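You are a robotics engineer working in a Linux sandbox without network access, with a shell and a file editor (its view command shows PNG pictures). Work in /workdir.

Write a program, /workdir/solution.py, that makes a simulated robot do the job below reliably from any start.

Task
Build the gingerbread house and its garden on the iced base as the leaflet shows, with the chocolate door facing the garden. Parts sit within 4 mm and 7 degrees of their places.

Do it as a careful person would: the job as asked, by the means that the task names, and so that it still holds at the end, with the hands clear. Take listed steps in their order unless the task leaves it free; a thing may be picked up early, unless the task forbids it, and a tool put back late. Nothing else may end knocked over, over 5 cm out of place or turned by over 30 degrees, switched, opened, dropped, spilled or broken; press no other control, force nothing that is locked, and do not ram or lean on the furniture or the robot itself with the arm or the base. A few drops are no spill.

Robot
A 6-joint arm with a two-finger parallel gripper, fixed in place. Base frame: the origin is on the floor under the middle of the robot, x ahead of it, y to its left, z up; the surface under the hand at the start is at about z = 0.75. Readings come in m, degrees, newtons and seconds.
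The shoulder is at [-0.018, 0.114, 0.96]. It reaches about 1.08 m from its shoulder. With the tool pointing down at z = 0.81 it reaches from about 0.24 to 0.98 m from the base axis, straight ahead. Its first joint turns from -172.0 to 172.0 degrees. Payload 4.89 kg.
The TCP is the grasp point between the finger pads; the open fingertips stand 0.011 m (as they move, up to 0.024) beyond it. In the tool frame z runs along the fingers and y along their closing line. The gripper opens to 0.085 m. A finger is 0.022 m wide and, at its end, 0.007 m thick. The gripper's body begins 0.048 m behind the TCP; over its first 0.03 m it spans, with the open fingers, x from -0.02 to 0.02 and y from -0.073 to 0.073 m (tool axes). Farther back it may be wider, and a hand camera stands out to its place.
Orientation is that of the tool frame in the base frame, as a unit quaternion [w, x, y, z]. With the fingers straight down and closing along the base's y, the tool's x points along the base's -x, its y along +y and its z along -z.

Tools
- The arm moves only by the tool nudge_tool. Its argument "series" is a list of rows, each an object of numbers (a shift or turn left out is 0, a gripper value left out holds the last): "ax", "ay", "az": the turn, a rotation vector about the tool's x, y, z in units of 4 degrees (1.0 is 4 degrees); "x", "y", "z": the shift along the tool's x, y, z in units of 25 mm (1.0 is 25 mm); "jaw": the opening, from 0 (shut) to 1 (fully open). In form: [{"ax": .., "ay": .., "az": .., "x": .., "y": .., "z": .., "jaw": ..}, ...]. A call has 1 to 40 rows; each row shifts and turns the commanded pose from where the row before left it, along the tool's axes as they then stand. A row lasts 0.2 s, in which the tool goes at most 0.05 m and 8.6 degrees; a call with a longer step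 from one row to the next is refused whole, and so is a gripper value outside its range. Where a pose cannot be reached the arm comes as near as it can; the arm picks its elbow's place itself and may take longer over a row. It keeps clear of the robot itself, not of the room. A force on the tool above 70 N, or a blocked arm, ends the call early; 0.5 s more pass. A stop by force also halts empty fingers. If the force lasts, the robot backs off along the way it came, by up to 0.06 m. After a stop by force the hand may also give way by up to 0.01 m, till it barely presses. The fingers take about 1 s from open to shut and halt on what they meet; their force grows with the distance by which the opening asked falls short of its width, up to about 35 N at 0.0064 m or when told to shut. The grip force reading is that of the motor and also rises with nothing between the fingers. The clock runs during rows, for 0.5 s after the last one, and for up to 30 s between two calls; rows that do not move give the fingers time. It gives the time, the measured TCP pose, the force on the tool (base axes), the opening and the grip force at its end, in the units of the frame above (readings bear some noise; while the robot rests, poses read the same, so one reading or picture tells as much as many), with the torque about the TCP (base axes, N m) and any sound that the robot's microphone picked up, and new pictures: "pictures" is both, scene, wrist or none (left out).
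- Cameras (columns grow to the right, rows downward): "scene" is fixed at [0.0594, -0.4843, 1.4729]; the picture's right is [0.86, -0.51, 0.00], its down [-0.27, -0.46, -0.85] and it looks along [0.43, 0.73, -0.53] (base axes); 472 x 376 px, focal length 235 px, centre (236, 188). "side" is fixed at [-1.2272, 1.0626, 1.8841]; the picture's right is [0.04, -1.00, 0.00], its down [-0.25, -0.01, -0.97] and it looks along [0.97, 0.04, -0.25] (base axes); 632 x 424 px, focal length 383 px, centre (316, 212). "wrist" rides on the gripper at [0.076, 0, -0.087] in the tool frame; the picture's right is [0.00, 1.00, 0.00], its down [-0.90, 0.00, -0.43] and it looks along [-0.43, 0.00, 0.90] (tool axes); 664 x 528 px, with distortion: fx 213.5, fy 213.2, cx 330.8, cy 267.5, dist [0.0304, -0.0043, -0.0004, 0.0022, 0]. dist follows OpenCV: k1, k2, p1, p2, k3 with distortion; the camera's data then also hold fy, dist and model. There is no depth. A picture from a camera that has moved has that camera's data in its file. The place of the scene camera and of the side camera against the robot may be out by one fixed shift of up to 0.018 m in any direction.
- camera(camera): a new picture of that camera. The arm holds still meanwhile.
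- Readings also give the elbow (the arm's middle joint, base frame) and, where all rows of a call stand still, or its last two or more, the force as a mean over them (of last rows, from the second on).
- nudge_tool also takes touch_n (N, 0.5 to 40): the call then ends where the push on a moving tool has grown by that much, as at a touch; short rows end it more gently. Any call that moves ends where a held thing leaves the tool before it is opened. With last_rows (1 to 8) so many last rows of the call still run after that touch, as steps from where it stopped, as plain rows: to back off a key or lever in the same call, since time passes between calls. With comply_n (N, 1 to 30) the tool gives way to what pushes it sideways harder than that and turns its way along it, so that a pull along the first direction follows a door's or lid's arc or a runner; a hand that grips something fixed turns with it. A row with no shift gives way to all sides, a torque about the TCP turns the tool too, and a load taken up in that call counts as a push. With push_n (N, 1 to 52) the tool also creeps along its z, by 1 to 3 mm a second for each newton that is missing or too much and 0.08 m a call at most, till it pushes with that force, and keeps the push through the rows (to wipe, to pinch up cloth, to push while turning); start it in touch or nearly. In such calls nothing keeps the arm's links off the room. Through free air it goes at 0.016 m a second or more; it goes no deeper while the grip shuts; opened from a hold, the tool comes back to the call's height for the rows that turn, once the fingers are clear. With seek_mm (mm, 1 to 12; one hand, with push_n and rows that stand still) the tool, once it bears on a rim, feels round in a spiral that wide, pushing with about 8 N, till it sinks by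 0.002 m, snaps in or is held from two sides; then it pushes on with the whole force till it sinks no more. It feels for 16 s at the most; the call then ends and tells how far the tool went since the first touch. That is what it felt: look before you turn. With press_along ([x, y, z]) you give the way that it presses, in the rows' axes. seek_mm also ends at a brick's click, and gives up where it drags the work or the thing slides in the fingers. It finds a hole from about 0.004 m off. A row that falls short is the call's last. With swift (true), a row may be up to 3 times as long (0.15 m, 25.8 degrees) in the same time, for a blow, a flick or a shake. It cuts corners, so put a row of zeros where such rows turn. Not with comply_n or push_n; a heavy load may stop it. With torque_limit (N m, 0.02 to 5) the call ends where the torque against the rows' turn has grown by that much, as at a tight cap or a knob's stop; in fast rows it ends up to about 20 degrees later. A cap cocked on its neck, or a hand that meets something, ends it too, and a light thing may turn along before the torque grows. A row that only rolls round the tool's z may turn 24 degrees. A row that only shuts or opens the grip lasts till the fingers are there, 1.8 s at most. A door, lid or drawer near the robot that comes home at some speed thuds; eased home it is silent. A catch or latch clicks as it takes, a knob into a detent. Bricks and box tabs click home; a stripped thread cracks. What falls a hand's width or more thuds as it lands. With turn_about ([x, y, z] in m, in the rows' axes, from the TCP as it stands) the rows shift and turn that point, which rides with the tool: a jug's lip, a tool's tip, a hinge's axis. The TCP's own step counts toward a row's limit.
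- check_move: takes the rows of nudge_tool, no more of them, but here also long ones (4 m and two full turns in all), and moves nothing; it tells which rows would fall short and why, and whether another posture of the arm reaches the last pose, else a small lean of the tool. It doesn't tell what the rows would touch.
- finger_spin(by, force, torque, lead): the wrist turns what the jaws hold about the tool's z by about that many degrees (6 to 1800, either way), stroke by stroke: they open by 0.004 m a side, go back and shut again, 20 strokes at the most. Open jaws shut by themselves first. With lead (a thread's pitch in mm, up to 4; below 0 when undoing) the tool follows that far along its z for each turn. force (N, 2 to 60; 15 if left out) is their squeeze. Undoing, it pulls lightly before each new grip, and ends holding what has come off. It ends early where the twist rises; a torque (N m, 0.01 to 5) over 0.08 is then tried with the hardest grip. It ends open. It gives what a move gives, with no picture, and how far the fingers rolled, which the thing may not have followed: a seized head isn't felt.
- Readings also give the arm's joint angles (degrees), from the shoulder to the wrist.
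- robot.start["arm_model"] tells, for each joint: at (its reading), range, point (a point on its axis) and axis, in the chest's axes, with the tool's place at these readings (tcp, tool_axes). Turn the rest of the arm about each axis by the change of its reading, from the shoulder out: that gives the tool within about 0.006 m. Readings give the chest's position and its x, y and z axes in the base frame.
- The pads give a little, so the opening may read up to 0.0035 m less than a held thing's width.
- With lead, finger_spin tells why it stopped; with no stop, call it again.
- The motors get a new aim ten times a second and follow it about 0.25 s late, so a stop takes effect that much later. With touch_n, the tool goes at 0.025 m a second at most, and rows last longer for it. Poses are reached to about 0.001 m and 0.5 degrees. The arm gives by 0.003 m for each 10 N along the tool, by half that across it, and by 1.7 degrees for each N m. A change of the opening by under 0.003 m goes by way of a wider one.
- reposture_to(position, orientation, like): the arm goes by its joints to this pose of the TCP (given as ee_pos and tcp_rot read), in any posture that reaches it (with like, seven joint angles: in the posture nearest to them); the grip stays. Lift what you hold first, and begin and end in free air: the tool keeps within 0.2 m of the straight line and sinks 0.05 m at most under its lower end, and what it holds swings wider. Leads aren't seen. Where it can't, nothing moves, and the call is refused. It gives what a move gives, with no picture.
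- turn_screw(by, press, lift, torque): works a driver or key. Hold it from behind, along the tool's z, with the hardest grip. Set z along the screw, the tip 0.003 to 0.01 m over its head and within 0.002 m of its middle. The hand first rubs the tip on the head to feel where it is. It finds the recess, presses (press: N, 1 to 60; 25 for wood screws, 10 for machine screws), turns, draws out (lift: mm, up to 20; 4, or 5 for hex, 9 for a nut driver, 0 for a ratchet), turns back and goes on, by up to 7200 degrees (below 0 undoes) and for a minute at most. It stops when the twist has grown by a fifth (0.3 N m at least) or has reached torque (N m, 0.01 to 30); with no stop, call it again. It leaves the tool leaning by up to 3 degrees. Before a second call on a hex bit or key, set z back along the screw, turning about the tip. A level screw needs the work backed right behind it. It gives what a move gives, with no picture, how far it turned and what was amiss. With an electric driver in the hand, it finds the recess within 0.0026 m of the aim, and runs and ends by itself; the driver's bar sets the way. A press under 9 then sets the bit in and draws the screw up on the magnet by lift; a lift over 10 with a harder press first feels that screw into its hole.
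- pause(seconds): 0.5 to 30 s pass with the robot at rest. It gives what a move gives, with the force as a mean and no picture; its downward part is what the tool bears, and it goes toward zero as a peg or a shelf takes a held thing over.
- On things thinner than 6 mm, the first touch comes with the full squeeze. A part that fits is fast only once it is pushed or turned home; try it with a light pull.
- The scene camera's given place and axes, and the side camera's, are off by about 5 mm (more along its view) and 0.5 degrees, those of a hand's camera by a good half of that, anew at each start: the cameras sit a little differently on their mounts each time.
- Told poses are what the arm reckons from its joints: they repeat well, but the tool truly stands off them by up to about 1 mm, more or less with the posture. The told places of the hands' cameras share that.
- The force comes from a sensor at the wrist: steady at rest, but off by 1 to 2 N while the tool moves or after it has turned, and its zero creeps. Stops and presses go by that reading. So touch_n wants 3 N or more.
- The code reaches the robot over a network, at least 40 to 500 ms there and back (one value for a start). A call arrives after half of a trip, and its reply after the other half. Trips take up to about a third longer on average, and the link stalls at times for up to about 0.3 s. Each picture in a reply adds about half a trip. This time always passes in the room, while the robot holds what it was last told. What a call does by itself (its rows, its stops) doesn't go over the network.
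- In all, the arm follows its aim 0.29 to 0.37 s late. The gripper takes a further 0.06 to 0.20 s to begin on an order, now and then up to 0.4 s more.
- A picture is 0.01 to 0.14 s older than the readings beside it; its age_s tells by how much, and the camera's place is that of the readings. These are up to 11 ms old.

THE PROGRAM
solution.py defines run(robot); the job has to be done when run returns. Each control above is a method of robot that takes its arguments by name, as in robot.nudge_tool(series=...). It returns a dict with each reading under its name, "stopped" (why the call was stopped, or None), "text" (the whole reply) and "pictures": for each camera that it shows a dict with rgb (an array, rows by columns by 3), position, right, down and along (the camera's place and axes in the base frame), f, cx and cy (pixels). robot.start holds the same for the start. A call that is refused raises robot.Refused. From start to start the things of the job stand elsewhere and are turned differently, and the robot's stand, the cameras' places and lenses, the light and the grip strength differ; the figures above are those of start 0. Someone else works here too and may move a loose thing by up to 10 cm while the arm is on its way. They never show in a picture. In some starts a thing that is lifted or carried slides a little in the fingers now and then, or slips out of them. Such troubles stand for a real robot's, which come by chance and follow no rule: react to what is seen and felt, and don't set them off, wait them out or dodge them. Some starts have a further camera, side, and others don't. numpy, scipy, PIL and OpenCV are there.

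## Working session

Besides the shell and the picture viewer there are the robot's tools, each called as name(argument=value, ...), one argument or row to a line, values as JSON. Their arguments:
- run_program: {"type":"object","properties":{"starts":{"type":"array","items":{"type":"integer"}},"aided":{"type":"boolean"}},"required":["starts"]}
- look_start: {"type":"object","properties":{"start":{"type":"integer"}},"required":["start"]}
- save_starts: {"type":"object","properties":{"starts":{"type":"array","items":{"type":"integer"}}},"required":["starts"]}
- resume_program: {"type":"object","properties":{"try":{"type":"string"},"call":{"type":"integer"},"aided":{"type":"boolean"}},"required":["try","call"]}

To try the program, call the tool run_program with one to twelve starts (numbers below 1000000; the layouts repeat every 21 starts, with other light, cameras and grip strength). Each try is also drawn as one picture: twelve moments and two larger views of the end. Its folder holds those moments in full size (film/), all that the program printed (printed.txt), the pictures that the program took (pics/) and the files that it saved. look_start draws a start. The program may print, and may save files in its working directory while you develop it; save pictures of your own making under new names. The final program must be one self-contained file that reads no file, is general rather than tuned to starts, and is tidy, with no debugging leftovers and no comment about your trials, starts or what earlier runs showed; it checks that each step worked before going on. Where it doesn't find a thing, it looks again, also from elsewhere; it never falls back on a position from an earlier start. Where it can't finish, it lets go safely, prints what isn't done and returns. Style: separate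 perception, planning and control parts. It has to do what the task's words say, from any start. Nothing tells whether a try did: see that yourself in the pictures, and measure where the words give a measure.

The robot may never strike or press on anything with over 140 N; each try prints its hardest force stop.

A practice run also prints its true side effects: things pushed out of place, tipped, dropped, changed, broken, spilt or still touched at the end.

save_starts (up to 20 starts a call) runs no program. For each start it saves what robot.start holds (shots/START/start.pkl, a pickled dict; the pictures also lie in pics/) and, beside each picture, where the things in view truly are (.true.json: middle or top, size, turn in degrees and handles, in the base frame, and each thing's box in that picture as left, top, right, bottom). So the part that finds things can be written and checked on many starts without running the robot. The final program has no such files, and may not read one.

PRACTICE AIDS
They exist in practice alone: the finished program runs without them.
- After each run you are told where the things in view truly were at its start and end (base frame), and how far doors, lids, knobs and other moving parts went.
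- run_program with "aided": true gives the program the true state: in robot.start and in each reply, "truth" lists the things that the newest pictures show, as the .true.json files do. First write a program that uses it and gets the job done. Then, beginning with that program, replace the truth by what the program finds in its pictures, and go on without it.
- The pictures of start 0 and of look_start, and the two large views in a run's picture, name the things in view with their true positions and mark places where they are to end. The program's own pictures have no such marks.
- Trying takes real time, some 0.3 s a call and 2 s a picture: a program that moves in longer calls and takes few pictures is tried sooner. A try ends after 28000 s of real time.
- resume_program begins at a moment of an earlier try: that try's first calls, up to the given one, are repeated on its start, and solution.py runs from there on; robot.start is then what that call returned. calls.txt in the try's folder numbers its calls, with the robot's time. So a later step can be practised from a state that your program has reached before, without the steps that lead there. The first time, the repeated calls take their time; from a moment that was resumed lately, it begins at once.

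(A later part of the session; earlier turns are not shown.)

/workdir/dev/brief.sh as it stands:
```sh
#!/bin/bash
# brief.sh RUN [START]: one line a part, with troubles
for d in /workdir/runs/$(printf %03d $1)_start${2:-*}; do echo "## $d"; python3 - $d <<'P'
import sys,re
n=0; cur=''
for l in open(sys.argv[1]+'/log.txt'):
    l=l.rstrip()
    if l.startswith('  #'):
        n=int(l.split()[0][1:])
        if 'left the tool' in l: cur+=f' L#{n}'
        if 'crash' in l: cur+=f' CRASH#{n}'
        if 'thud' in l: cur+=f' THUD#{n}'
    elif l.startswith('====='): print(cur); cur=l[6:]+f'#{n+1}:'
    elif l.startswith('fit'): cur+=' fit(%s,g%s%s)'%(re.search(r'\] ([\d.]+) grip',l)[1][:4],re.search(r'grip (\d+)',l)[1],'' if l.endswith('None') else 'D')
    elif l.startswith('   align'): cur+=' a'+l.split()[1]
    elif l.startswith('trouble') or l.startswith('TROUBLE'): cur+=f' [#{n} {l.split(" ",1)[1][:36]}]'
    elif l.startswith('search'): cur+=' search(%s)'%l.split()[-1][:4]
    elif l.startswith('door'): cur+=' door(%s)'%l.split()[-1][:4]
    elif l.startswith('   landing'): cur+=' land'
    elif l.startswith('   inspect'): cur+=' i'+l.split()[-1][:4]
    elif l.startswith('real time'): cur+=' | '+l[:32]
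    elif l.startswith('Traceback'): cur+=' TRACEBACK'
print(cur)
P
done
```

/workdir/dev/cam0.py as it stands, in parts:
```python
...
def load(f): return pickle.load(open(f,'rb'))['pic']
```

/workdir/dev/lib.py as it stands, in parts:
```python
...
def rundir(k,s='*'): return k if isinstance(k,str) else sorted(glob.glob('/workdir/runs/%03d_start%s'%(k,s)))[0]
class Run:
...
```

run_program(
  starts=[233,213,216,217,218,219,220,221,222,223],
)

```text
start 233: the program ran to its end; ended at 1228 s after 527 calls; force stops 0; side effects: none; picture: runs/039_start233/film.png
truly, at the start (base frame, m): gingerbread wall middle [0.445, 0.424, 0.794], turned -135.0 degrees; door gable middle [0.377, 0.492, 0.808], turned -135.0 degrees; roof panel middle [0.318, 0.318, 0.772], turned 135.0 degrees; biscuit tree middle [0.7, 0.17, 0.799], turned -135.0 degrees; biscuit fence middle [0.767, 0.103, 0.78], turned -135.0 degrees; cake pop middle [0.636, 0.109, 0.766], turned 72.0 degrees; gingerbread wall middle [0.414, 0.456, 0.794], turned -135.0 degrees; plain gable middle [0.343, 0.527, 0.808], turned -135.0 degrees; roof panel middle [0.23, 0.407, 0.772], turned 135.0 degrees; biscuit tree middle [0.732, 0.138, 0.799], turned -135.0 degrees; biscuit fence middle [0.799, 0.071, 0.78], turned -135.0 degrees; candy stick middle [0.619, -0.011, 0.77], turned 45.0 degrees
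truly, at the end (base frame, m): gingerbread wall middle [0.593, 0.256, 0.801], turned -135.0 degrees; door gable middle [0.53, 0.255, 0.826], turned -45.0 degrees; roof panel middle [0.594, 0.254, 0.859], turned 135.0 degrees; biscuit tree middle [0.438, 0.283, 0.806], turned 135.0 degrees; biscuit fence middle [0.417, 0.229, 0.787], turned 135.0 degrees; cake pop middle [0.467, 0.242, 0.796], turned 31.0 degrees; gingerbread wall middle [0.532, 0.317, 0.801], turned -135.0 degrees; plain gable middle [0.592, 0.317, 0.826], turned 135.0 degrees; roof panel middle [0.529, 0.319, 0.859], turned 135.0 degrees; biscuit tree middle [0.559, 0.162, 0.806], turned -45.0 degrees; biscuit fence middle [0.505, 0.142, 0.787], turned -45.0 degrees; cake pop middle [0.518, 0.192, 0.796], turned 120.0 degrees; candy stick middle [0.562, 0.286, 0.884], turned -45.0 degrees; iced base middle [0.534, 0.258, 0.767], turned -45.0 degrees; grey pastry board middle [0.52, 0.244, 0.761], turned -45.0 degrees; gingerbread leaflet middle [0.727, 0.504, 0.883], turned -44.0 degrees
The house and its garden are built.

start 213: the program ran to its end; ended at 1603 s after 675 calls; force stops 0; side effects: none; picture: runs/039_start213/film.png
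truly, at the start (base frame, m): gingerbread wall middle [0.481, 0.53, 0.794], turned -135.0 degrees; door gable middle [0.413, 0.599, 0.808], turned -135.0 degrees; roof panel middle [0.354, 0.424, 0.772], turned 135.0 degrees; biscuit tree middle [0.735, 0.276, 0.799], turned -135.0 degrees; biscuit fence middle [0.803, 0.209, 0.78], turned -135.0 degrees; cake pop middle [0.806, 0.336, 0.763], turned -21.0 degrees; gingerbread wall middle [0.449, 0.562, 0.794], turned -135.0 degrees; plain gable middle [0.378, 0.633, 0.808], turned -135.0 degrees; roof panel middle [0.265, 0.513, 0.772], turned 135.0 degrees; biscuit tree middle [0.767, 0.244, 0.799], turned -135.0 degrees; biscuit fence middle [0.834, 0.177, 0.78], turned -135.0 degrees; cake pop middle [0.732, 0.131, 0.791], turned 135.0 degrees; candy stick middle [0.654, 0.095, 0.77], turned 45.0 degrees
truly, at the end (base frame, m): gingerbread wall middle [0.628, 0.362, 0.801], turned -135.0 degrees; door gable middle [0.566, 0.361, 0.826], turned -45.0 degrees; roof panel middle [0.63, 0.36, 0.859], turned 135.0 degrees; biscuit tree middle [0.473, 0.39, 0.806], turned 135.0 degrees; biscuit fence middle [0.452, 0.336, 0.787], turned 135.0 degrees; cake pop middle [0.503, 0.348, 0.796], turned 142.0 degrees; gingerbread wall middle [0.567, 0.423, 0.801], turned -135.0 degrees; plain gable middle [0.628, 0.423, 0.826], turned 135.0 degrees; roof panel middle [0.564, 0.425, 0.859], turned 135.0 degrees; biscuit tree middle [0.595, 0.268, 0.806], turned -45.0 degrees; biscuit fence middle [0.54, 0.248, 0.787], turned -45.0 degrees; cake pop middle [0.554, 0.297, 0.796], turned 120.0 degrees; candy stick middle [0.596, 0.392, 0.884], turned -45.0 degrees; iced base middle [0.569, 0.364, 0.767], turned -45.0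 degrees; grey pastry board middle [0.555, 0.35, 0.761], turned -45.0 degrees; gingerbread leaflet middle [0.739, 0.625, 0.883], turned -39.0 degrees
The house and its garden are built.

start 216: the program ran to its end; ended at 1520 s after 660 calls; force stops 0; side effects: none; picture: runs/039_start216/film.png
truly, at the start (base frame, m): gingerbread wall middle [0.481, 0.46, 0.794], turned -135.0 degrees; door gable middle [0.413, 0.528, 0.808], turned -135.0 degrees; roof panel middle [0.354, 0.354, 0.772], turned 135.0 degrees; biscuit tree middle [0.735, 0.205, 0.799], turned -135.0 degrees; biscuit fence middle [0.803, 0.138, 0.78], turned -135.0 degrees; cake pop middle [0.583, 0.025, 0.766], turned -146.0 degrees; gingerbread wall middle [0.449, 0.491, 0.794], turned -135.0 degrees; plain gable middle [0.378, 0.562, 0.808], turned -135.0 degrees; roof panel middle [0.265, 0.442, 0.772], turned 135.0 degrees; biscuit tree middle [0.767, 0.173, 0.799], turned -135.0 degrees; biscuit fence middle [0.834, 0.106, 0.78], turned -135.0 degrees; cake pop middle [0.517, 0.111, 0.766], turned 98.0 degrees; candy stick middle [0.654, 0.025, 0.77], turned 45.0 degrees; iced base middle [0.569, 0.293, 0.767], turned -45.0 degrees; grey pastry board middle [0.555, 0.279, 0.761], turned -45.0 degrees
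truly, at the end (base frame, m): gingerbread wall middle [0.627, 0.291, 0.801], turned -135.0 degrees; door gable middle [0.566, 0.29, 0.826], turned -45.0 degrees; roof panel middle [0.63, 0.29, 0.859], turned 135.0 degrees; biscuit tree middle [0.473, 0.319, 0.806], turned 135.0 degrees; biscuit fence middle [0.452, 0.265, 0.787], turned 135.0 degrees; cake pop middle [0.554, 0.227, 0.796], turned 110.0 degrees; gingerbread wall middle [0.567, 0.352, 0.801], turned -135.0 degrees; plain gable middle [0.628, 0.352, 0.826], turned 135.0 degrees; roof panel middle [0.564, 0.354, 0.859], turned 135.0 degrees; biscuit tree middle [0.595, 0.198, 0.806], turned -45.0 degrees; biscuit fence middle [0.54, 0.177, 0.787], turned -45.0 degrees; cake pop middle [0.502, 0.278, 0.796], turned 142.0 degrees; candy stick middle [0.597, 0.321, 0.884], turned -43.0 degrees; iced base middle [0.569, 0.294, 0.767], turned -45.0 degrees; grey pastry board middle [0.555, 0.279, 0.761], turned -45.0 degrees; gingerbread leaflet middle [0.761, 0.495, 0.883], turned -41.0 degrees
The house and its garden are built.

start 217: the program ran to its end; ended at 1236 s after 486 calls; force stops 0; side effects: none; picture: runs/039_start217/film.png
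truly, at the start (base frame, m): gingerbread wall middle [0.41, 0.389, 0.794], turned -135.0 degrees; door gable middle [0.342, 0.457, 0.808], turned -135.0 degrees; roof panel middle [0.283, 0.283, 0.772], turned 135.0 degrees; biscuit tree middle [0.665, 0.134, 0.799], turned -135.0 degrees; biscuit fence middle [0.732, 0.067, 0.78], turned -135.0 degrees; cake pop middle [0.645, 0.066, 0.766], turned -153.0 degrees; gingerbread wall middle [0.378, 0.421, 0.794], turned -135.0 degrees; plain gable middle [0.308, 0.491, 0.808], turned -135.0 degrees; roof panel middle [0.194, 0.371, 0.772], turned 135.0 degrees; biscuit tree middle [0.697, 0.103, 0.799], turned -135.0 degrees; biscuit fence middle [0.764, 0.035, 0.78], turned -135.0 degrees; cake pop middle [0.713, 0.188, 0.766], turned -26.0 degrees; candy stick middle [0.583, -0.046, 0.77], turned 45.0 degrees; iced base middle [0.499, 0.223, 0.767], turned -45.0 degrees; grey pastry board middle [0.484, 0.209, 0.761], turned -45.0 degrees
truly, at the end (base frame, m): gingerbread wall middle [0.557, 0.221, 0.801], turned -135.0 degrees; door gable middle [0.495, 0.22, 0.826], turned -45.0 degrees; roof panel middle [0.559, 0.218, 0.859], turned 135.0 degrees; biscuit tree middle [0.402, 0.248, 0.806], turned 135.0 degrees; biscuit fence middle [0.382, 0.193, 0.787], turned 135.0 degrees; cake pop middle [0.432, 0.207, 0.796], turned 139.0 degrees; gingerbread wall middle [0.496, 0.281, 0.801], turned -135.0 degrees; plain gable middle [0.557, 0.281, 0.826], turned 135.0 degrees; roof panel middle [0.494, 0.283, 0.859], turned 135.0 degrees; biscuit tree middle [0.524, 0.126, 0.806], turned -45.0 degrees; biscuit fence middle [0.47, 0.106, 0.787], turned -45.0 degrees; cake pop middle [0.483, 0.155, 0.795], turned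 111.0 degrees; candy stick middle [0.526, 0.251, 0.884], turned -45.0 degrees; iced base middle [0.498, 0.223, 0.767], turned -45.0 degrees; grey pastry board middle [0.484, 0.209, 0.761], turned -45.0 degrees; gingerbread leaflet middle [0.698, 0.467, 0.883], turned -56.0 degrees
The house and its garden are built.

start 218: the program ran to its end; ended at 1267 s after 498 calls; force stops 0; side effects: none; picture: runs/039_start218/film.png
truly, at the start (base frame, m): gingerbread wall middle [0.481, 0.389, 0.794], turned -135.0 degrees; door gable middle [0.413, 0.457, 0.808], turned -135.0 degrees; roof panel middle [0.354, 0.283, 0.772], turned 135.0 degrees; biscuit tree middle [0.735, 0.134, 0.799], turned -135.0 degrees; biscuit fence middle [0.803, 0.067, 0.78], turned -135.0 degrees; cake pop middle [0.799, 0.17, 0.766], turned -151.0 degrees; gingerbread wall middle [0.449, 0.421, 0.794], turned -135.0 degrees; plain gable middle [0.378, 0.491, 0.808], turned -135.0 degrees; roof panel middle [0.265, 0.371, 0.772], turned 135.0 degrees; biscuit tree middle [0.767, 0.103, 0.799], turned -135.0 degrees; biscuit fence middle [0.834, 0.035, 0.78], turned -135.0 degrees; cake pop middle [0.578, -0.04, 0.764], turned 148.0 degrees; candy stick middle [0.654, -0.046, 0.77], turned 45.0 degrees; iced base middle [0.569, 0.223, 0.767], turned -45.0 degrees; grey pastry board middle [0.555, 0.209, 0.761], turned -45.0 degrees; gingerbread leaflet middle [0.788, 0.43, 0.883], turned -50.0 degrees
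truly, at the end (base frame, m): gingerbread wall middle [0.628, 0.22, 0.801], turned -135.0 degrees; door gable middle [0.566, 0.219, 0.826], turned -45.0 degrees; roof panel middle [0.63, 0.218, 0.859], turned 135.0 degrees; biscuit tree middle [0.473, 0.248, 0.806], turned 135.0 degrees; biscuit fence middle [0.453, 0.193, 0.787], turned 135.0 degrees; cake pop middle [0.554, 0.156, 0.796], turned 116.0 degrees; gingerbread wall middle [0.567, 0.281, 0.801], turned 45.0 degrees; plain gable middle [0.628, 0.282, 0.826], turned 135.0 degrees; roof panel middle [0.565, 0.284, 0.859], turned 135.0 degrees; biscuit tree middle [0.595, 0.126, 0.806], turned -45.0 degrees; biscuit fence middle [0.541, 0.106, 0.787], turned -45.0 degrees; cake pop middle [0.503, 0.207, 0.796], turned 158.0 degrees; candy stick middle [0.597, 0.251, 0.884], turned 135.0 degrees; iced base middle [0.569, 0.223, 0.767], turned -45.0 degrees; grey pastry board middle [0.555, 0.209, 0.761], turned -45.0 degrees; gingerbread leaflet middle [0.788, 0.43, 0.883], turned -50.0 degrees
The house and its garden are built.

start 219: the program ran to its end; ended at 1078 s after 478 calls; force stops 0; side effects: none; picture: runs/039_start219/film.png
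truly, at the start (base frame, m): gingerbread wall middle [0.41, 0.46, 0.794], turned -135.0 degrees; door gable middle [0.342, 0.528, 0.808], turned -135.0 degrees; roof panel middle [0.283, 0.354, 0.772], turned 135.0 degrees; biscuit tree middle [0.665, 0.205, 0.799], turned -135.0 degrees; biscuit fence middle [0.732, 0.138, 0.78], turned -135.0 degrees; cake pop middle [0.699, 0.263, 0.766], turned -57.0 degrees; gingerbread wall middle [0.378, 0.491, 0.794], turned -135.0 degrees; plain gable middle [0.308, 0.562, 0.808], turned -135.0 degrees; roof panel middle [0.194, 0.442, 0.772], turned 135.0 degrees; biscuit tree middle [0.697, 0.173, 0.799], turned -135.0 degrees; biscuit fence middle [0.764, 0.106, 0.78], turned -135.0 degrees; cake pop middle [0.476, 0.092, 0.766], turned -24.0 degrees; candy stick middle [0.583, 0.025, 0.77], turned 45.0 degrees
truly, at the end (base frame, m): gingerbread wall middle [0.557, 0.291, 0.801], turned -135.0 degrees; door gable middle [0.495, 0.29, 0.826], turned -45.0 degrees; roof panel middle [0.559, 0.289, 0.859], turned 135.0 degrees; biscuit tree middle [0.402, 0.319, 0.806], turned 135.0 degrees; biscuit fence middle [0.382, 0.264, 0.787], turned 135.0 degrees; cake pop middle [0.431, 0.278, 0.796], turned 156.0 degrees; gingerbread wall middle [0.496, 0.352, 0.801], turned -135.0 degrees; plain gable middle [0.557, 0.352, 0.826], turned 135.0 degrees; roof panel middle [0.494, 0.354, 0.859], turned 135.0 degrees; biscuit tree middle [0.524, 0.198, 0.806], turned -45.0 degrees; biscuit fence middle [0.47, 0.177, 0.787], turned -45.0 degrees; cake pop middle [0.483, 0.227, 0.796], turned 129.0 degrees; candy stick middle [0.527, 0.322, 0.884], turned -45.0 degrees; iced base middle [0.499, 0.293, 0.767], turned -45.0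 degrees; grey pastry board middle [0.484, 0.279, 0.761], turned -45.0 degrees; gingerbread leaflet middle [0.702, 0.494, 0.883], turned -45.0 degrees
The house and its garden are built.

start 220: the program ran to its end; ended at 1337 s after 570 calls; force stops 0; side effects: none; picture: runs/039_start220/film.png
truly, at the start (base frame, m): gingerbread wall middle [0.481, 0.389, 0.794], turned -135.0 degrees; door gable middle [0.413, 0.457, 0.808], turned -135.0 degrees; roof panel middle [0.354, 0.283, 0.772], turned 135.0 degrees; biscuit tree middle [0.735, 0.134, 0.799], turned -135.0 degrees; biscuit fence middle [0.803, 0.067, 0.78], turned -135.0 degrees; cake pop middle [0.653, 0.028, 0.766], turned -129.0 degrees; gingerbread wall middle [0.449, 0.421, 0.794], turned -135.0 degrees; plain gable middle [0.378, 0.491, 0.808], turned -135.0 degrees; roof panel middle [0.265, 0.371, 0.772], turned 135.0 degrees; biscuit tree middle [0.767, 0.103, 0.799], turned -135.0 degrees; biscuit fence middle [0.834, 0.035, 0.78], turned -135.0 degrees; cake pop middle [0.582, -0.019, 0.766], turned 41.0 degrees; candy stick middle [0.654, -0.046, 0.77], turned 45.0 degrees; iced base middle [0.569, 0.223, 0.767], turned -45.0 degrees; grey pastry board middle [0.555, 0.209, 0.761], turned -45.0 degrees
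truly, at the end (base frame, m): gingerbread wall middle [0.628, 0.221, 0.801], turned 45.0 degrees; door gable middle [0.566, 0.219, 0.826], turned -45.0 degrees; roof panel middle [0.63, 0.218, 0.859], turned 135.0 degrees; biscuit tree middle [0.473, 0.248, 0.806], turned 135.0 degrees; biscuit fence middle [0.453, 0.194, 0.787], turned 135.0 degrees; cake pop middle [0.502, 0.207, 0.796], turned 143.0 degrees; gingerbread wall middle [0.567, 0.282, 0.801], turned -135.0 degrees; plain gable middle [0.628, 0.282, 0.826], turned 135.0 degrees; roof panel middle [0.564, 0.283, 0.859], turned 135.0 degrees; biscuit tree middle [0.594, 0.127, 0.806], turned -45.0 degrees; biscuit fence middle [0.54, 0.106, 0.787], turned -45.0 degrees; cake pop middle [0.553, 0.156, 0.796], turned 143.0 degrees; candy stick middle [0.597, 0.25, 0.884], turned 135.0 degrees; iced base middle [0.569, 0.223, 0.767], turned -45.0 degrees; grey pastry board middle [0.555, 0.209, 0.761], turned -45.0 degrees; gingerbread leaflet middle [0.76, 0.432, 0.883], turned -42.0 degrees
The house and its garden are built.

start 221: the program ran to its end; ended at 1524 s after 675 calls; force stops 0; side effects: none; picture: runs/039_start221/film.png
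truly, at the start (base frame, m): gingerbread wall middle [0.41, 0.389, 0.794], turned -135.0 degrees; door gable middle [0.342, 0.457, 0.808], turned -135.0 degrees; roof panel middle [0.283, 0.283, 0.772], turned 135.0 degrees; biscuit tree middle [0.665, 0.134, 0.799], turned -135.0 degrees; biscuit fence middle [0.732, 0.067, 0.78], turned -135.0 degrees; gingerbread wall middle [0.378, 0.421, 0.794], turned -135.0 degrees; plain gable middle [0.308, 0.491, 0.808], turned -135.0 degrees; roof panel middle [0.194, 0.371, 0.772], turned 135.0 degrees; biscuit tree middle [0.697, 0.103, 0.799], turned -135.0 degrees; biscuit fence middle [0.764, 0.035, 0.78], turned -135.0 degrees; cake pop middle [0.375, 0.105, 0.766], turned 164.0 degrees; candy stick middle [0.583, -0.046, 0.77], turned 45.0 degrees; gingerbread leaflet middle [0.696, 0.417, 0.883], turned -43.0 degrees; iced base middle [0.499, 0.223, 0.767], turned -45.0 degrees; grey pastry board middle [0.484, 0.209, 0.761], turned -45.0 degrees; blue pastry board middle [0.757, 0.552, 1.348], turned -45.0 degrees
truly, at the end (base frame, m): gingerbread wall middle [0.557, 0.221, 0.801], turned -135.0 degrees; door gable middle [0.495, 0.22, 0.826], turned -45.0 degrees; roof panel middle [0.56, 0.219, 0.859], turned 135.0 degrees; biscuit tree middle [0.402, 0.248, 0.806], turned 135.0 degrees; biscuit fence middle [0.382, 0.194, 0.787], turned 135.0 degrees; cake pop middle [0.483, 0.156, 0.796], turned 160.0 degrees; gingerbread wall middle [0.497, 0.282, 0.801], turned -135.0 degrees; plain gable middle [0.557, 0.282, 0.826], turned 135.0 degrees; roof panel middle [0.494, 0.284, 0.859], turned 135.0 degrees; biscuit tree middle [0.524, 0.127, 0.806], turned -45.0 degrees; biscuit fence middle [0.469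, 0.106, 0.787], turned -45.0 degrees; cake pop middle [0.432, 0.207, 0.796], turned 161.0 degrees; candy stick middle [0.526, 0.251, 0.884], turned -45.0 degrees; iced base middle [0.498, 0.223, 0.767], turned -45.0 degrees; grey pastry board middle [0.484, 0.209, 0.761], turned -45.0 degrees; gingerbread leaflet middle [0.696, 0.417, 0.883], turned -43.0 degrees
The house and its garden are built.

start 222: the program ran to its end; ended at 2340 s after 952 calls; force stops 0; side effects: none; picture: runs/039_start222/film.png
truly, at the start (base frame, m): gingerbread wall middle [0.587, 0.424, 0.794], turned -135.0 degrees; door gable middle [0.519, 0.492, 0.808], turned -135.0 degrees; roof panel middle [0.46, 0.318, 0.772], turned 135.0 degrees; biscuit tree middle [0.841, 0.17, 0.799], turned -135.0 degrees; biscuit fence middle [0.909, 0.103, 0.78], turned -135.0 degrees; cake pop middle [0.724, 0.071, 0.766], turned -130.0 degrees; gingerbread wall middle [0.555, 0.456, 0.794], turned -135.0 degrees; plain gable middle [0.484, 0.527, 0.808], turned -135.0 degrees; roof panel middle [0.371, 0.407, 0.772], turned 135.0 degrees; biscuit tree middle [0.873, 0.138, 0.799], turned -135.0 degrees; biscuit fence middle [0.94, 0.071, 0.78], turned -135.0 degrees; cake pop middle [0.595, 0.067, 0.762], turned -98.0 degrees; candy stick middle [0.76, -0.011, 0.77], turned 45.0 degrees; iced base middle [0.675, 0.258, 0.767], turned -45.0 degrees; grey pastry board middle [0.661, 0.244, 0.761], turned -45.0 degrees; gingerbread leaflet middle [0.872, 0.464, 0.883], turned -42.0 degrees
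truly, at the end (base frame, m): gingerbread wall middle [0.734, 0.256, 0.801], turned 45.0 degrees; door gable middle [0.672, 0.254, 0.826], turned -45.0 degrees; roof panel middle [0.737, 0.254, 0.859], turned 135.0 degrees; biscuit tree middle [0.579, 0.283, 0.806], turned -45.0 degrees; biscuit fence middle [0.558, 0.23, 0.787], turned 135.0 degrees; cake pop middle [0.609, 0.243, 0.796], turned 150.0 degrees; gingerbread wall middle [0.673, 0.316, 0.801], turned -135.0 degrees; plain gable middle [0.734, 0.316, 0.826], turned 135.0 degrees; roof panel middle [0.671, 0.319, 0.859], turned 135.0 degrees; biscuit tree middle [0.701, 0.162, 0.806], turned -45.0 degrees; biscuit fence middle [0.646, 0.142, 0.787], turned -45.0 degrees; cake pop middle [0.66, 0.191, 0.796], turned 59.0 degrees; candy stick middle [0.703, 0.286, 0.884], turned 135.0 degrees; iced base middle [0.675, 0.258, 0.767], turned -45.0 degrees; grey pastry board middle [0.661, 0.244, 0.761], turned -45.0 degrees; gingerbread leaflet middle [0.872, 0.464, 0.883], turned -42.0 degrees
The house and its garden are built.

start 223: the program ran to its end; ended at 1256 s after 564 calls; force stops 0; side effects: none; picture: runs/039_start223/film.png
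truly, at the start (base frame, m): gingerbread wall middle [0.445, 0.424, 0.794], turned -135.0 degrees; door gable middle [0.377, 0.492, 0.808], turned -135.0 degrees; roof panel middle [0.318, 0.318, 0.772], turned 135.0 degrees; biscuit tree middle [0.7, 0.17, 0.799], turned -135.0 degrees; biscuit fence middle [0.767, 0.103, 0.78], turned -135.0 degrees; cake pop middle [0.628, 0.095, 0.772], turned -113.0 degrees; gingerbread wall middle [0.414, 0.456, 0.794], turned -135.0 degrees; plain gable middle [0.343, 0.527, 0.808], turned -135.0 degrees; roof panel middle [0.23, 0.407, 0.772], turned 135.0 degrees; biscuit tree middle [0.732, 0.138, 0.799], turned -135.0 degrees; biscuit fence middle [0.799, 0.071, 0.78], turned -135.0 degrees; cake pop middle [0.618, 0.044, 0.766], turned -132.0 degrees; candy stick middle [0.619, -0.011, 0.77], turned 45.0 degrees; iced base middle [0.534, 0.258, 0.767], turned -45.0 degrees; grey pastry board middle [0.52, 0.244, 0.761], turned -45.0 degrees; gingerbread leaflet middle [0.692, 0.508, 0.883], turned -52.0 degrees
truly, at the end (base frame, m): gingerbread wall middle [0.593, 0.256, 0.801], turned -135.0 degrees; door gable middle [0.531, 0.255, 0.826], turned -45.0 degrees; roof panel middle [0.595, 0.253, 0.859], turned 135.0 degrees; biscuit tree middle [0.437, 0.283, 0.806], turned 135.0 degrees; biscuit fence middle [0.417, 0.229, 0.787], turned 135.0 degrees; cake pop middle [0.467, 0.242, 0.796], turned 127.0 degrees; gingerbread wall middle [0.532, 0.317, 0.801], turned -135.0 degrees; plain gable middle [0.593, 0.317, 0.826], turned 135.0 degrees; roof panel middle [0.529, 0.318, 0.859], turned 135.0 degrees; biscuit tree middle [0.56, 0.161, 0.806], turned -45.0 degrees; biscuit fence middle [0.505, 0.141,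 0.787], turned -45.0 degrees; cake pop middle [0.517, 0.192, 0.796], turned 127.0 degrees; candy stick middle [0.562, 0.286, 0.884], turned 135.0 degrees; iced base middle [0.534, 0.258, 0.767], turned -45.0 degrees; grey pastry board middle [0.52, 0.244, 0.761], turned -45.0 degrees; gingerbread leaflet middle [0.692, 0.508, 0.883], turned -52.0 degrees
The house and its garden are built.
```

```bash
cd /workdir; cp -r src dev/src_039; dev/brief.sh 39 | grep -v '^[a-z ]*#[0-9]*:\( door([0-9.]*)\)\? fit([0-9.]*,g[0-9]*)\( a[0-9]*\)\{1,2\} i[01].[0-9]*$' | cut -c1-250
```

```text
## /workdir/runs/039_start213
 search(0.86) search(0.85)
wall#15: fit(0.93,g0) a7 a11 [#65 it has slipped in the fingers] land fit(0.96,g0) a0 a3 a5 [#99 it has slipped in the fingers] land fit(0.95,g0) a10 a2 i0.9
wall#138: fit(0.88,g8) a3 a4 [#171 it has slipped in the fingers] land fit(0.95,g0) a0 a10 i0.96
roof panel#315: fit(1.0,g2) a1 a3 [#337 the hand has met something] land fit(1.0,g2) a0 i0.92
tree#411: fit(0.72,g0) a0 a6 i0.47 i0.53 search(0.81) fit(0.83,g1D) a0 fit(0.84,g0) a0 a4 i0.94
cake pop#531: fit(0.94,g23D) fit(0.92,g92) a2 i0.75
review#672: i0.96 i0.94 i0.83 i0.93 i0.92 i0.72 i0.64 i0.88 i0.88 | real time 2267.298 cpu 208.412 3
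## /workdir/runs/039_start216
 search(0.97) search(0.93)
wall#15: fit(0.91,g0) a3 [#50 the fingers did not get hold of it] fit(0.96,g2) a0 a1 i0.91
gable#181: fit(0.97,g0) a11 [#221 the fingers did not get hold of it] fit(1.0,g2) a3 [#249 the fingers did not get hold of it] fit(1.0,g0) a1 [#278 the fingers did not get hold of it] fit(0.97,g4) a4 a4 i0.97
fence#564: fit(0.91,g0) a0 a0 [#594 it has slipped in the fingers] land fit(0.91,g1) a2 [#632 the fingers did not get hold of it] fit(0.90,g0) a1 a0 i0.90
review#657: i0.96 i0.96 i0.86 i0.96 i0.96 i0.91 i0.98 i0.96 i0.94 | real time 2081.087 cpu 133.843 3
## /workdir/runs/039_start217
 search(0.90) search(0.97)
roof panel#153: fit(0.50,g2) [#153 it is not where it was] search(0.98) fit(0.96,g6) a4 i0.93
cake pop#272: fit(0.9,g91) a8 a0 [#299 it has slipped in the fingers] land fit(1.0,g92) fit(1.0,g92) a0 a0 [#326 it has slipped in the fingers] land fit(0.96,g92) fit(1.0,g92) a1 i0.98
cake pop#356: fit(0.9,g23D) fit(0.98,g102) L#378 a0 i0.98
fence#393: fit(0.85,g0) a1 a5 [#426 it has slipped in the fingers] land fit(0.92,g0) a0 a2 i0.90
review#483: i0.95 i0.96 i0.87 i0.93 i0.95 i0.93 i0.96 i0.95 i0.95 | real time 1816.895 cpu 180.983 3
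## /workdir/runs/039_start218
 search(0.96) search(0.94)
wall#56: fit(0.90,g8) a2 a4 [#87 it has slipped in the fingers] land fit(0.91,g0) a0 [#119 the fingers did not get hold of it] fit(0.98,g1) a0 a6 i0.85
cake pop#350: fit(1.0,g92D) fit(0.9,g92) a0 i1.0
cake pop#387: fit(0.9,g18D) fit(1.0,g91) a0 i0.85
review#495: i0.91 i0.94 i0.76 i0.95 i0.94 i0.89 i0.81 i0.89 i0.91 | real time 1839.303 cpu 153.727 3
## /workdir/runs/039_start219
 search(0.96) search(0.98)
wall#49: fit(0.94,g8) a0 [#72 the fingers did not get hold of it] fit(0.93,g6) a0 a0 i0.86
review#475: i0.96 i0.95 i0.85 i0.97 i0.96 i0.95 i0.95 i0.95 i0.96 | real time 1601.644 cpu 116.364 3
## /workdir/runs/039_start220
 search(0.97) search(0.99)
wall#14: fit(0.96,g0) a0 [#37 the fingers did not get hold of it] fit(0.94,g2) a0 [#65 the fingers did not get hold of it] fit(0.92,g1) a10 a8 i0.91
wall#128: fit(0.97,g8) a3 [#155 the fingers did not get hold of it] fit(0.99,g6) a0 a8 i0.96
gable#247: fit(1.0,g0) a0 [#270 the fingers did not get hold of it] fit(1.0,g2) a0 [#298 the fingers did not get hold of it] fit(1.0,g0) a3 a0 i0.98
review#567: i0.95 i0.95 i0.80 i0.91 i0.92 i0.81 i0.86 i0.89 i0.92 | real time 1885.612 cpu 140.895 3
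## /workdir/runs/039_start221
 search(0.96) search(0.99)
wall#16: fit(0.96,g0) a0 a5 [#53 it has slipped in the fingers] land fit(0.98,g0) a0 [#84 the fingers did not get hold of it] fit(0.99,g1) a0 a13 [#133 it has slipped in the fingers] land fit(0.93,g1) a1 [#168 the fingers did not get hold of it] fit(
wall#248: fit(0.95,g8) a0 [#272 the fingers did not get hold of it] fit(0.97,g6) a0 a0 i0.96
cake pop#511: fit(0.86,g88D) fit(0.98,g79) a2 i0.98
cake pop#560: fit(1.0,g78) L#563 a2 i0.95
review#672: i0.98 i0.97 i0.89 i0.96 i0.95 i0.92 i0.98 i0.95 i0.94 | real time 2106.438 cpu 159.72 3.
## /workdir/runs/039_start222
 search(0.98) search(0.96)
wall#14: fit(0.94,g0) a3 [#40 the fingers did not get hold of it] fit(0.91,g2) a4 [#69 the fingers did not get hold of it] fit(0.91,g1) a0 a9 i0.92
wall#120: fit(0.96,g8) a3 [#146 the fingers did not get hold of it] fit(0.96,g6) a6 a5 i0.94
gable#249: fit(0.97,g0) a2 [#277 the fingers did not get hold of it] fit(0.97,g2) a4 [#306 the fingers did not get hold of it] fit(0.97,g0) a2 [#336 the fingers did not get hold of it] fit(0.97,g4) a1 a0 i0.97
tree#436: fit(0.72,g0) a5 a2 a0 i0.29 i0.56 search(0.85) fit(0.91,g1D) a0 [#510 the fingers did not get hold of it] fit(1.0,g0D) a3 [#547 the fingers did not get hold of it] fit(0.93,g89D) [#571 the fingers did not get hold of it] fit(0.90,g93D) [#59
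cake pop#696: fit(0.96,g128) a0 i0.95 search(0.0) search(0.98) fit(0.96,g188) a0 i0.98
cake pop#751: [#754 it is not where it was] search(0.0) search(0.96) fit(0.98,g55D) fit(0.98,g92) a4 i1.0
fence#804: fit(0.82,g0) a0 [#833 the fingers did not get hold of it] fit(0.97,g2) a0 a2 i0.75
review#920: i0.96 i0.93 i0.82 i0.92 i0.92 i0.98 i0.85 i0.92 i0.95
cake pop#923: search(0.98) fit(0.88,g190) a6 i0.98
review#949: i0.95 i0.94 i0.82 i0.95 i0.94 i0.98 i0.99 i0.94 i0.94 | real time 3108.98 cpu 224.652 3.
## /workdir/runs/039_start223
 search(0.98) search(0.98)
wall#59: fit(0.96,g8) a11 a0 [#94 it has slipped in the fingers] land fit(0.95,g0) a2 a0 i0.93
gable#134: door(1.07) fit(0.95,g1) a0 [#161 the fingers did not get hold of it] fit(0.97,g3) a0 a8 i0.95
cake pop#391: fit(1.0,g16D) fit(1.0,g92) a7 a1 [#439 it has slipped in the fingers] land fit(1.0,g92) fit(1.0,g92) a1 i0.95
cake pop#468: fit(0.96,g116) L#471 a1 i0.98
review#561: i0.98 i0.96 i0.89 i0.95 i0.95 i0.94 i0.84 i0.96 i0.93 | real time 1835.076 cpu 143.568 3
## /workdir/runs/039_start233
 search(0.96) search(0.99)
wall#15: fit(0.94,g0) a1 [#45 the fingers did not get hold of it] fit(0.94,g2) a0 a0 i0.92
gable#179: fit(0.97,g0) a4 [#206 the fingers did not get hold of it] fit(0.98,g2) a0 a1 i0.94
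cake pop#375: [#378 it is not where it was] search(0.98) fit(0.92,g116) a7 i0.91
review#524: i0.95 i0.95 i0.85 i0.95 i0.92 i0.80 i0.98 i0.93 i0.96 | real time 1764.543 cpu 126.827 3
```

```bash
cd /workdir/dev; cat > /tmp/t.py <<'E'
from lib import *
import collections
for pat,ask in (('039',7.75),('035',7.3)):
  allg=[]
  for d in sorted(glob.glob('/workdir/runs/%s_start*'%pat)):
    cs=pickle.load(open(d+'/calls.pkl','rb')); R=[]
    for a,c in zip(cs,cs[1:]):
        s=c['args'].get('series')
        if s and len(s)<=2 and list(s[-1])==['jaw'] and abs(s[-1]['jaw']*85-ask)<0.05: R.append((s[0]['jaw']*85 if len(s)>1 else 0,c['gripper_force'],c['width']*1000,c['time']-a['time']))
    R=np.array(R); allg.append(R); g=R[:,1]
    print(d[-3:],len(g),'>1: %.2f >1.6: %.2f >2.6: %.2f max %.1f'%((g>1).mean(),(g>1.6).mean(),(g>2.6).mean(),g.max()),sorted(collections.Counter(R[:,2].round(1)).items()))
  R=np.vstack(allg)
  for lo,hi in ((0,1),(12,12.6),(12.6,13.2),(13.2,13.8),(13.8,14.4),(14.4,15.1)):
    g=R[(R[:,0]>=lo)&(R[:,0]<hi),1]; print('  via',lo,hi,len(g),'>1: %.2f >1.6: %.2f >2.6: %.2f'%((g>1).mean(),(g>1.6).mean(),(g>2.6).mean()))
r=Run(39,222)
print([ (round(c['args']['series'][0]['jaw']*85,1),c['gripper_force']) for n,c in r.calls.items() if 20<n<70 and c['args'].get('series') and list(c['args']['series'][-1])==['jaw']])
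E
python3 - < /tmp/t.py | sed 's/np.float64//g'
```

```text
213 98 >1: 0.26 >1.6: 0.18 >2.6: 0.07 max 4.3 [((7.5), 3), ((8.1), 79), ((8.5), 12), ((8.8), 4)]
216 194 >1: 0.16 >1.6: 0.09 >2.6: 0.01 max 3.2 [((8.1), 162), ((8.5), 26), ((8.9), 6)]
217 36 >1: 0.36 >1.6: 0.28 >2.6: 0.22 max 3.8 [((7.6), 3), ((8.0), 26), ((8.4), 6), ((8.7), 1)]
218 77 >1: 0.26 >1.6: 0.18 >2.6: 0.05 max 3.9 [((7.5), 2), ((8.0), 61), ((8.5), 12), ((8.8), 2)]
219 89 >1: 0.26 >1.6: 0.13 >2.6: 0.03 max 2.9 [((7.9), 70), ((8.4), 16), ((8.8), 3)]
220 165 >1: 0.14 >1.6: 0.07 >2.6: 0.00 max 2.5 [((8.0), 138), ((8.3), 22), ((8.8), 5)]
221 175 >1: 0.22 >1.6: 0.12 >2.6: 0.01 max 2.9 [((7.9), 141), ((8.4), 32), ((8.9), 2)]
222 261 >1: 0.13 >1.6: 0.03 >2.6: 0.00 max 2.0 [((8.0), 226), ((8.4), 20), ((8.7), 15)]
223 106 >1: 0.17 >1.6: 0.11 >2.6: 0.04 max 3.4 [((7.6), 1), ((8.0), 85), ((8.4), 17), ((8.8), 3)]
233 115 >1: 0.22 >1.6: 0.14 >2.6: 0.03 max 3.1 [((7.9), 88), ((8.4), 25), ((8.9), 2)]
  via 0 1 121 >1: 0.33 >1.6: 0.15 >2.6: 0.02
  via 12 12.6 201 >1: 0.15 >1.6: 0.09 >2.6: 0.01
  via 12.6 13.2 273 >1: 0.20 >1.6: 0.12 >2.6: 0.04
  via 13.2 13.8 290 >1: 0.17 >1.6: 0.10 >2.6: 0.01
  via 13.8 14.4 219 >1: 0.16 >1.6: 0.07 >2.6: 0.01
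  via 14.4 15.1 212 >1: 0.20 >1.6: 0.13 >2.6: 0.04
206 42 >1: 0.40 >1.6: 0.21 >2.6: 0.17 max 5.8 [((7.6), 3), ((8.0), 35), ((8.4), 4)]
207 36 >1: 0.44 >1.6: 0.39 >2.6: 0.17 max 4.6 [((7.6), 4), ((8.0), 32)]
210 54 >1: 0.33 >1.6: 0.19 >2.6: 0.11 max 4.3 [((7.7), 3), ((7.9), 45), ((8.4), 6)]
211 26 >1: 0.46 >1.6: 0.42 >2.6: 0.23 max 4.4 [((7.5), 3), ((8.1), 22), ((8.5), 1)]
212 28 >1: 0.43 >1.6: 0.25 >2.6: 0.21 max 3.7 [((7.7), 3), ((8.0), 23), ((8.3), 2)]
213 49 >1: 0.33 >1.6: 0.29 >2.6: 0.20 max 12.1 [((7.5), 4), ((8.1), 43), ((8.5), 1), ((10.8), 1)]
214 45 >1: 0.40 >1.6: 0.29 >2.6: 0.16 max 4.6 [((7.6), 3), ((8.0), 41), ((8.5), 1)]
215 50 >1: 0.40 >1.6: 0.28 >2.6: 0.12 max 3.9 [((7.8), 3), ((8.1), 45), ((8.5), 2)]
  via 0 1 67 >1: 0.69 >1.6: 0.45 >2.6: 0.15
  via 12 12.6 41 >1: 0.22 >1.6: 0.17 >2.6: 0.17
  via 12.6 13.2 61 >1: 0.41 >1.6: 0.36 >2.6: 0.20
  via 13.2 13.8 70 >1: 0.24 >1.6: 0.20 >2.6: 0.13
  via 13.8 14.4 56 >1: 0.32 >1.6: 0.14 >2.6: 0.11
  via 14.4 15.1 35 >1: 0.40 >1.6: 0.31 >2.6: 0.29
[(7.8, 1.3), (14.3, 0.5), (13.6, 0.7), (12.9, 1.6), (12.2, 1.4), (14.5, 0.0), (13.8, 1.6), (13.1, 0.8), (12.4, 0.4), (14.7, 0.0), (14.0, 0.1), (13.3, 0.1), (12.6, 0.1), (14.9, 0.0), (14.2, 0.8), (13.5, 0.6), (12.8, 0.2), (12.1, 0.0), (15.0, 0.0), (7.8, 0.2), (14.3, 0.1), (13.6, 0.0), (12.9, 0.5), (12.2, 0.1), (14.5, 0.8), (13.8, 0.8), (13.1, 0.0), (12.4, 0.1), (14.7, 0.1), (14.0, 0.2), (13.3, 0.0), (12.6, 0.1), (14.9, 0.4), (14.2, 0.6), (13.5, 0.8), (12.8, 0.0), (12.1, 0.1), (20.0, 0.0)]
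```

```bash
cd /workdir/dev; cat > /tmp/t.py <<'E'
from lib import *
def F(k,st,a,b):
    n=0
    for l in open(rundir(k,st)+'/log.txt'):
        l=l.rstrip()
        if l.startswith('  #'):
            n=int(l.split()[0][1:])
            if a<=n<=b and ('PIC' in l or 'stopped' in l): print(' '.join(l.split())[:170])
        elif a<=n<=b: print(' '.join(l.split())[:190])
F(39,213,411,462)
print(); F(39,222,436,490)
E
python3 - < /tmp/t.py; cat /tmp/t.py | sed -n 2,10p >> lib.py
```

```text
#411 t970.7 n21 [ 225.15 54.72 116.93] h90 l0 F[-0.2, -1.6, -1.9] w0.02 g0.2 PIC
fit tree [225.36 53.03 -18.00 0.00 -0.00 90.32] [-1.97 -0.36 0.00 -0.00 -0.00 0.32] 0.72 grip 0 0.02 2.111 None
align 0 [-0.07 -0.29 -0.65] 0.295
#428 t999.6 c [ 225.30 52.74 60.83] h90 l0 F[0.3, -0.1, -0.6] w0.0081 g4.2 PIC taken
#429 t1001.9 n5 [ 225.30 52.60 75.53] h90 l0 F[-0.3, 0.0, -0.6] w0.0081 g3.7 PIC touch_n=10
#430 t1004.8 n5 [ 214.43 43.24 77.53] h97 l0 F[0.7, 0.3, 0.2] w0.0081 g4.2 PIC touch_n=5
follow 0.57 [ 0.00 -0.00 1.86 -0.00 0.00 0.00] 0.87
#431 t1007.7 n6 [ 198.00 27.57 78.83] h108 l0 F[-0.4, -1.1, -1.0] w0.0081 g3.6 PIC touch_n=5
#432 t1009.7 n4 [ 185.87 14.81 79.43] h115 l0 F[-0.4, 0.2, -0.2] w0.0081 g3.2 PIC touch_n=5
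follow 0.68 [ 0.01 0.01 4.24 0.00 0.00 -0.00] 0.81
follow 0.68 [ 0.01 0.00 0.53 -0.00 -2.05 0.00] 0.79
#433 t1012.6 n6 [169.80 -7.58 67.83] h126 l0 F[0.2, -0.5, -0.3] w0.0081 g3.9 PIC touch_n=5
#434 t1014.6 n4 [159.09 -21.89 68.43] h133 l0 F[-0.2, 0.0, -0.1] w0.0081 g4.3 PIC touch_n=5
#435 t1017.3 n6 [142.03 -41.31 85.63] h144 l0 F[-0.1, -0.2, -0.6] w0.0081 g3.9 PIC touch_n=5
#436 t1019.5 n5 [125.24 -55.07 86.63] h155 l0 F[0.0, -0.7, -0.7] w0.0081 g3.7 PIC touch_n=5
#437 t1021.5 n5 [108.85 -60.77 85.83] h166 l0 F[0.1, 0.5, -0.9] w0.0081 g3.6 PIC touch_n=5
#438 t1024.0 n7 [ 85.91 -50.08 86.13] h-180 l0 F[-0.4, -0.8, 1.1] w0.0081 g4.0 PIC touch_n=5
register [ 0.42 0.17 0.02 0.03 -0.01 -0.03] 0.896
align 6 [ 0.04 0.39 0.42] 0.42
#446 t1037.3 n7 [ 87.32 -49.79 78.23] h-180 l0 F[-0.3, -0.3, 3.2] w0.0081 g3.8 PIC touch_n=5
follow 0.6 [ 0.00 -0.00 -0.11 -0.00 -0.00 0.00] 0.61
follow 0.6 [-0.00 -0.00 0.16 -0.00 -0.80 0.00] 0.65
seated [-0.44 -0.28 8.92 -0.11 -0.16 0.10] [-0.44 -0.26 8.95 -0.44 -0.30 8.89] True
#447 t1039.9 n7 [ 86.83 -49.86 71.33] h-180 l0 F[0.7, -0.8, 2.2] w0.0081 g4.1 PIC touch_n=5
follow 0.66 [-0.01 -0.02 -5.55 -0.00 0.00 0.00] 0.82
follow 0.66 [-1.08 -0.00 0.14 -0.00 -1.12 0.00] 0.61
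seated [-0.04 -0.24 2.02 -0.14 -0.09 0.08] [-0.04 -0.23 2.04 -0.04 -0.26 2.01] True
#450 t1045.2 n7 [ 86.55 -50.29 123.93] h-180 l0 F[0.1, 0.6, -0.7] w0.0148 g0.1 PIC
inspect tree [ 0.05 0.36 0.05 -0.02 0.06 -0.13] 0.474
inspect tree [-2.58 0.55 -1.17 0.54 -3.96 -1.33] 0.533
#451 t1050.9 n18 [ 0.56 -20.60 190.03] h90 l10 F[0.6, 0.8, 0.3] w0.0396 g0.0 PIC
register [ 0.30 -0.53 0.05 0.01 -0.01 -0.02] 0.937
#452 t1053.6 n7 [ 86.35 -29.22 140.53] h90 l0 F[1.0, 1.2, 1.0] w0.0396 g0.1 PIC
#453 t1056.3 n6 [ 52.89 2.37 142.43] h90 l10 F[0.7, 1.5, 0.8] w0.0396 g0.0 PIC
#454 t1059.4 n8 [ 153.02 2.35 92.13] h90 l10 F[0.7, 1.2, 1.4] w0.0396 g0.1 PIC
#455 t1062.2 n7 [102.62 -87.30 92.63] h90 l5 F[0.6, 2.1, 0.3] w0.0396 g0.0 PIC
search tree [103.00 -37.44 1.00] [ 81.96 -50.08 -3.92 -43.41 -0.12 -173.77] 0.812
#456 t1075.0 n19 [119.64 -50.06 121.33] h1 l28 F[1.9, 3.0, 2.8] w0.0196 g0.1 PIC
fit tree [ 82.44 -49.95 -3.96 -43.48 0.18 -174.36] [-0.45 -0.13 0.20 -0.33 0.05 -0.52] 0.839 grip 1 0.02 16.879 [ 150.00 -165.00 -18.00 0.00 0.00 0.00]
align 0 [-0.33 0.15 -0.59] 0.152

#436 t1057.1 n9 [ 180.29 54.28 116.43] h90 l0 F[-0.2, 0.3, 0.2] w0.0196 g0.0 PIC
fit tree [180.17 53.41 -18.00 -0.00 -0.00 90.47] [-1.59 -0.17 0.00 -0.00 -0.00 0.47] 0.72 grip 0 0.02 5.611 None
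align 5 [-0.02 0.16 -0.05] 0.16
#449 t1075.6 c [ 180.15 53.57 61.33] h90 l0 F[0.2, 0.3, 0.0] w0.008 g1.5 PIC taken
#450 t1082.5 n5 [ 180.07 53.64 75.43] h90 l0 F[0.2, 0.3, -0.7] w0.008 g1.7 PIC touch_n=10
#451 t1086.0 n8 [ 181.54 36.25 77.33] h80 l0 F[0.0, 0.4, -0.5] w0.008 g1.8 PIC touch_n=5
#452 t1088.5 n6 [ 169.72 16.84 78.33] h70 l0 F[-0.1, 0.2, -1.0] w0.008 g2.0 PIC touch_n=5
#453 t1091.2 n6 [ 154.63 1.95 66.53] h64 l0 F[-0.1, 0.4, -0.5] w0.008 g1.6 PIC touch_n=5
#454 t1093.9 n5 [143.34 -9.26 84.53] h59 l0 F[-0.2, 0.4, -0.6] w0.008 g1.5 PIC touch_n=5
#455 t1096.7 n5 [120.41 -25.80 84.73] h53 l0 F[-0.2, 0.5, -0.4] w0.008 g1.9 PIC touch_n=5
#456 t1099.4 n5 [ 96.69 -40.72 84.83] h46 l0 F[0.0, 0.2, -0.3] w0.008 g1.5 PIC touch_n=5
#457 t1102.2 n5 [ 69.51 -54.16 84.63] h40 l0 F[0.0, 0.3, -0.7] w0.008 g1.4 PIC touch_n=5
#458 t1105.0 n5 [ 42.03 -64.77 86.13] h33 l0 F[0.1, 0.3, -0.5] w0.008 g1.5 PIC touch_n=5
#459 t1107.4 n4 [ 23.52 -70.34 94.33] h29 l0 F[-0.4, 0.2, -0.4] w0.008 g1.2 PIC touch_n=5
#460 t1110.2 n5 [ -5.24 -75.45 95.83] h22 l0 F[-0.2, 0.7, -0.8] w0.008 g2.3 PIC touch_n=5
#461 t1113.0 n5 [-31.20 -74.46 85.63] h15 l0 F[-0.2, -0.1, -0.4] w0.008 g1.8 PIC touch_n=5
#462 t1115.7 n5 [-56.60 -68.38 84.73] h9 l0 F[-0.5, 0.1, -0.4] w0.008 g1.9 PIC touch_n=5
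#463 t1118.9 n7 [-86.42 -49.73 85.23] h0 l0 F[-0.3, 0.5, -1.0] w0.008 g1.5 PIC touch_n=5
register [-0.10 -0.22 0.25 0.08 0.02 -0.04] 0.977
align 2 [ 0.13 0.30 -0.31] 0.345
#467 t1127.1 n7 [-85.36 -49.94 76.43] h-0 l0 F[0.3, -0.1, 1.5] w0.008 g1.6 PIC touch_n=5
follow 0.56 [ 0.01 0.01 -3.11 0.00 0.00 -0.00] 0.67
follow 0.56 [ 0.09 -0.00 -2.91 -0.00 1.02 0.00] 0.71
seated [ 0.55 0.41 8.29 0.06 0.02 -0.08] [ 0.55 0.40 8.28 0.55 0.42 8.29] True
#468 t1130.0 n7 [-85.71 -49.87 68.63] h-0 l0 F[-0.5, 0.2, 1.3] w0.008 g1.5 PIC touch_n=5
follow 0.02 [ 0.00 0.01 -5.85 -0.00 -0.00 0.00] 0.61
follow 0.61 [-2.14 -0.00 -3.37 -0.00 1.11 0.00] 0.19
seated [ 0.17 0.48 6.34 0.06 0.04 -0.09] [ 0.17 0.46 6.33 0.17 0.49 6.34] True
#469 t1132.5 n4 [-85.78 -50.08 80.83] h-0 l0 F[0.1, 0.0, -0.9] w0.008 g1.7 PIC
follow 0.62 [-0.00 0.00 -1.42 -0.00 -0.00 0.00] 0.39
follow 0.62 [ 1.72 -0.00 -2.07 -0.00 0.70 0.00] 0.64
register [-0.13 -0.19 0.24 0.07 0.01 -0.03] 1.0
align 0 [-0.27 -0.07 0.16] 0.278
#471 t1137.3 n7 [-85.71 -50.29 69.63] h-0 l0 F[-0.2, -0.5, 0.2] w0.008 g1.3 PIC touch_n=5
seated [ 0.20 0.03 7.36 0.06 0.05 -0.09] [ 0.20 0.02 7.35 0.20 0.05 7.37] True
#472 t1139.9 n7 [-85.71 -49.87 62.83] h-0 l0 F[-0.3, 0.2, 1.0] w0.008 g1.8 PIC touch_n=5
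follow 0.21 [ 0.00 0.01 -1.92 -0.00 0.00 0.00] 0.95
seated [ 0.19 0.48 2.48 0.08 0.06 -0.11] [ 0.19 0.46 2.47 0.19 0.50 2.49] True
#475 t1145.9 n7 [-86.14 -50.01 117.33] h-0 l0 F[0.1, 0.2, -0.6] w0.0148 g0.0 PIC
inspect tree [ 0.02 0.32 0.01 -0.32 0.01 -0.06] 0.295
inspect tree [-4.57 0.38 -1.85 -0.46 -2.97 1.31] 0.564
#476 t1151.9 n19 [ 1.03 -20.06 189.63] h90 l10 F[2.5, -4.1, 5.2] w0.0401 g0.0 PIC
register [ 0.50 -0.48 -0.63 0.01 -0.01 -0.00] 0.971
#477 t1154.9 n7 [-86.48 -30.07 140.53] h90 l0 F[2.4, -4.2, 5.7] w0.0401 g0.0 PIC
#478 t1157.9 n7 [-151.91 2.98 93.13] h90 l10 F[2.8, -3.8, 5.5] w0.0401 g0.1 PIC
#479 t1161.1 n8 [-51.22 3.41 142.13] h90 l10 F[2.5, -3.9, 5.4] w0.0401 g0.0 PIC
#480 t1164.3 n8 [-101.52 -86.75 92.63] h90 l5 F[2.9, -3.9, 6.2] w0.0401 g0.0 PIC
search tree [-101.72 -36.76 1.00] [-82.38 -49.61 -3.84 -42.42 -0.88 173.65] 0.854
#481 t1174.1 n19 [-119.58 -49.89 121.43] h-1 l27 F[-0.1, 0.3, -0.1] w0.0199 g0.0 PIC
fit tree [-82.78 -50.54 -3.87 -42.61 0.09 173.61] [ 0.35 0.93 0.17 0.60 0.13 0.15] 0.91 grip 1 0.02 16.903 [-150.00 -140.00 -18.00 0.00 0.00 0.00]
align 0 [-0.01 0.29 0.25] 0.311
```

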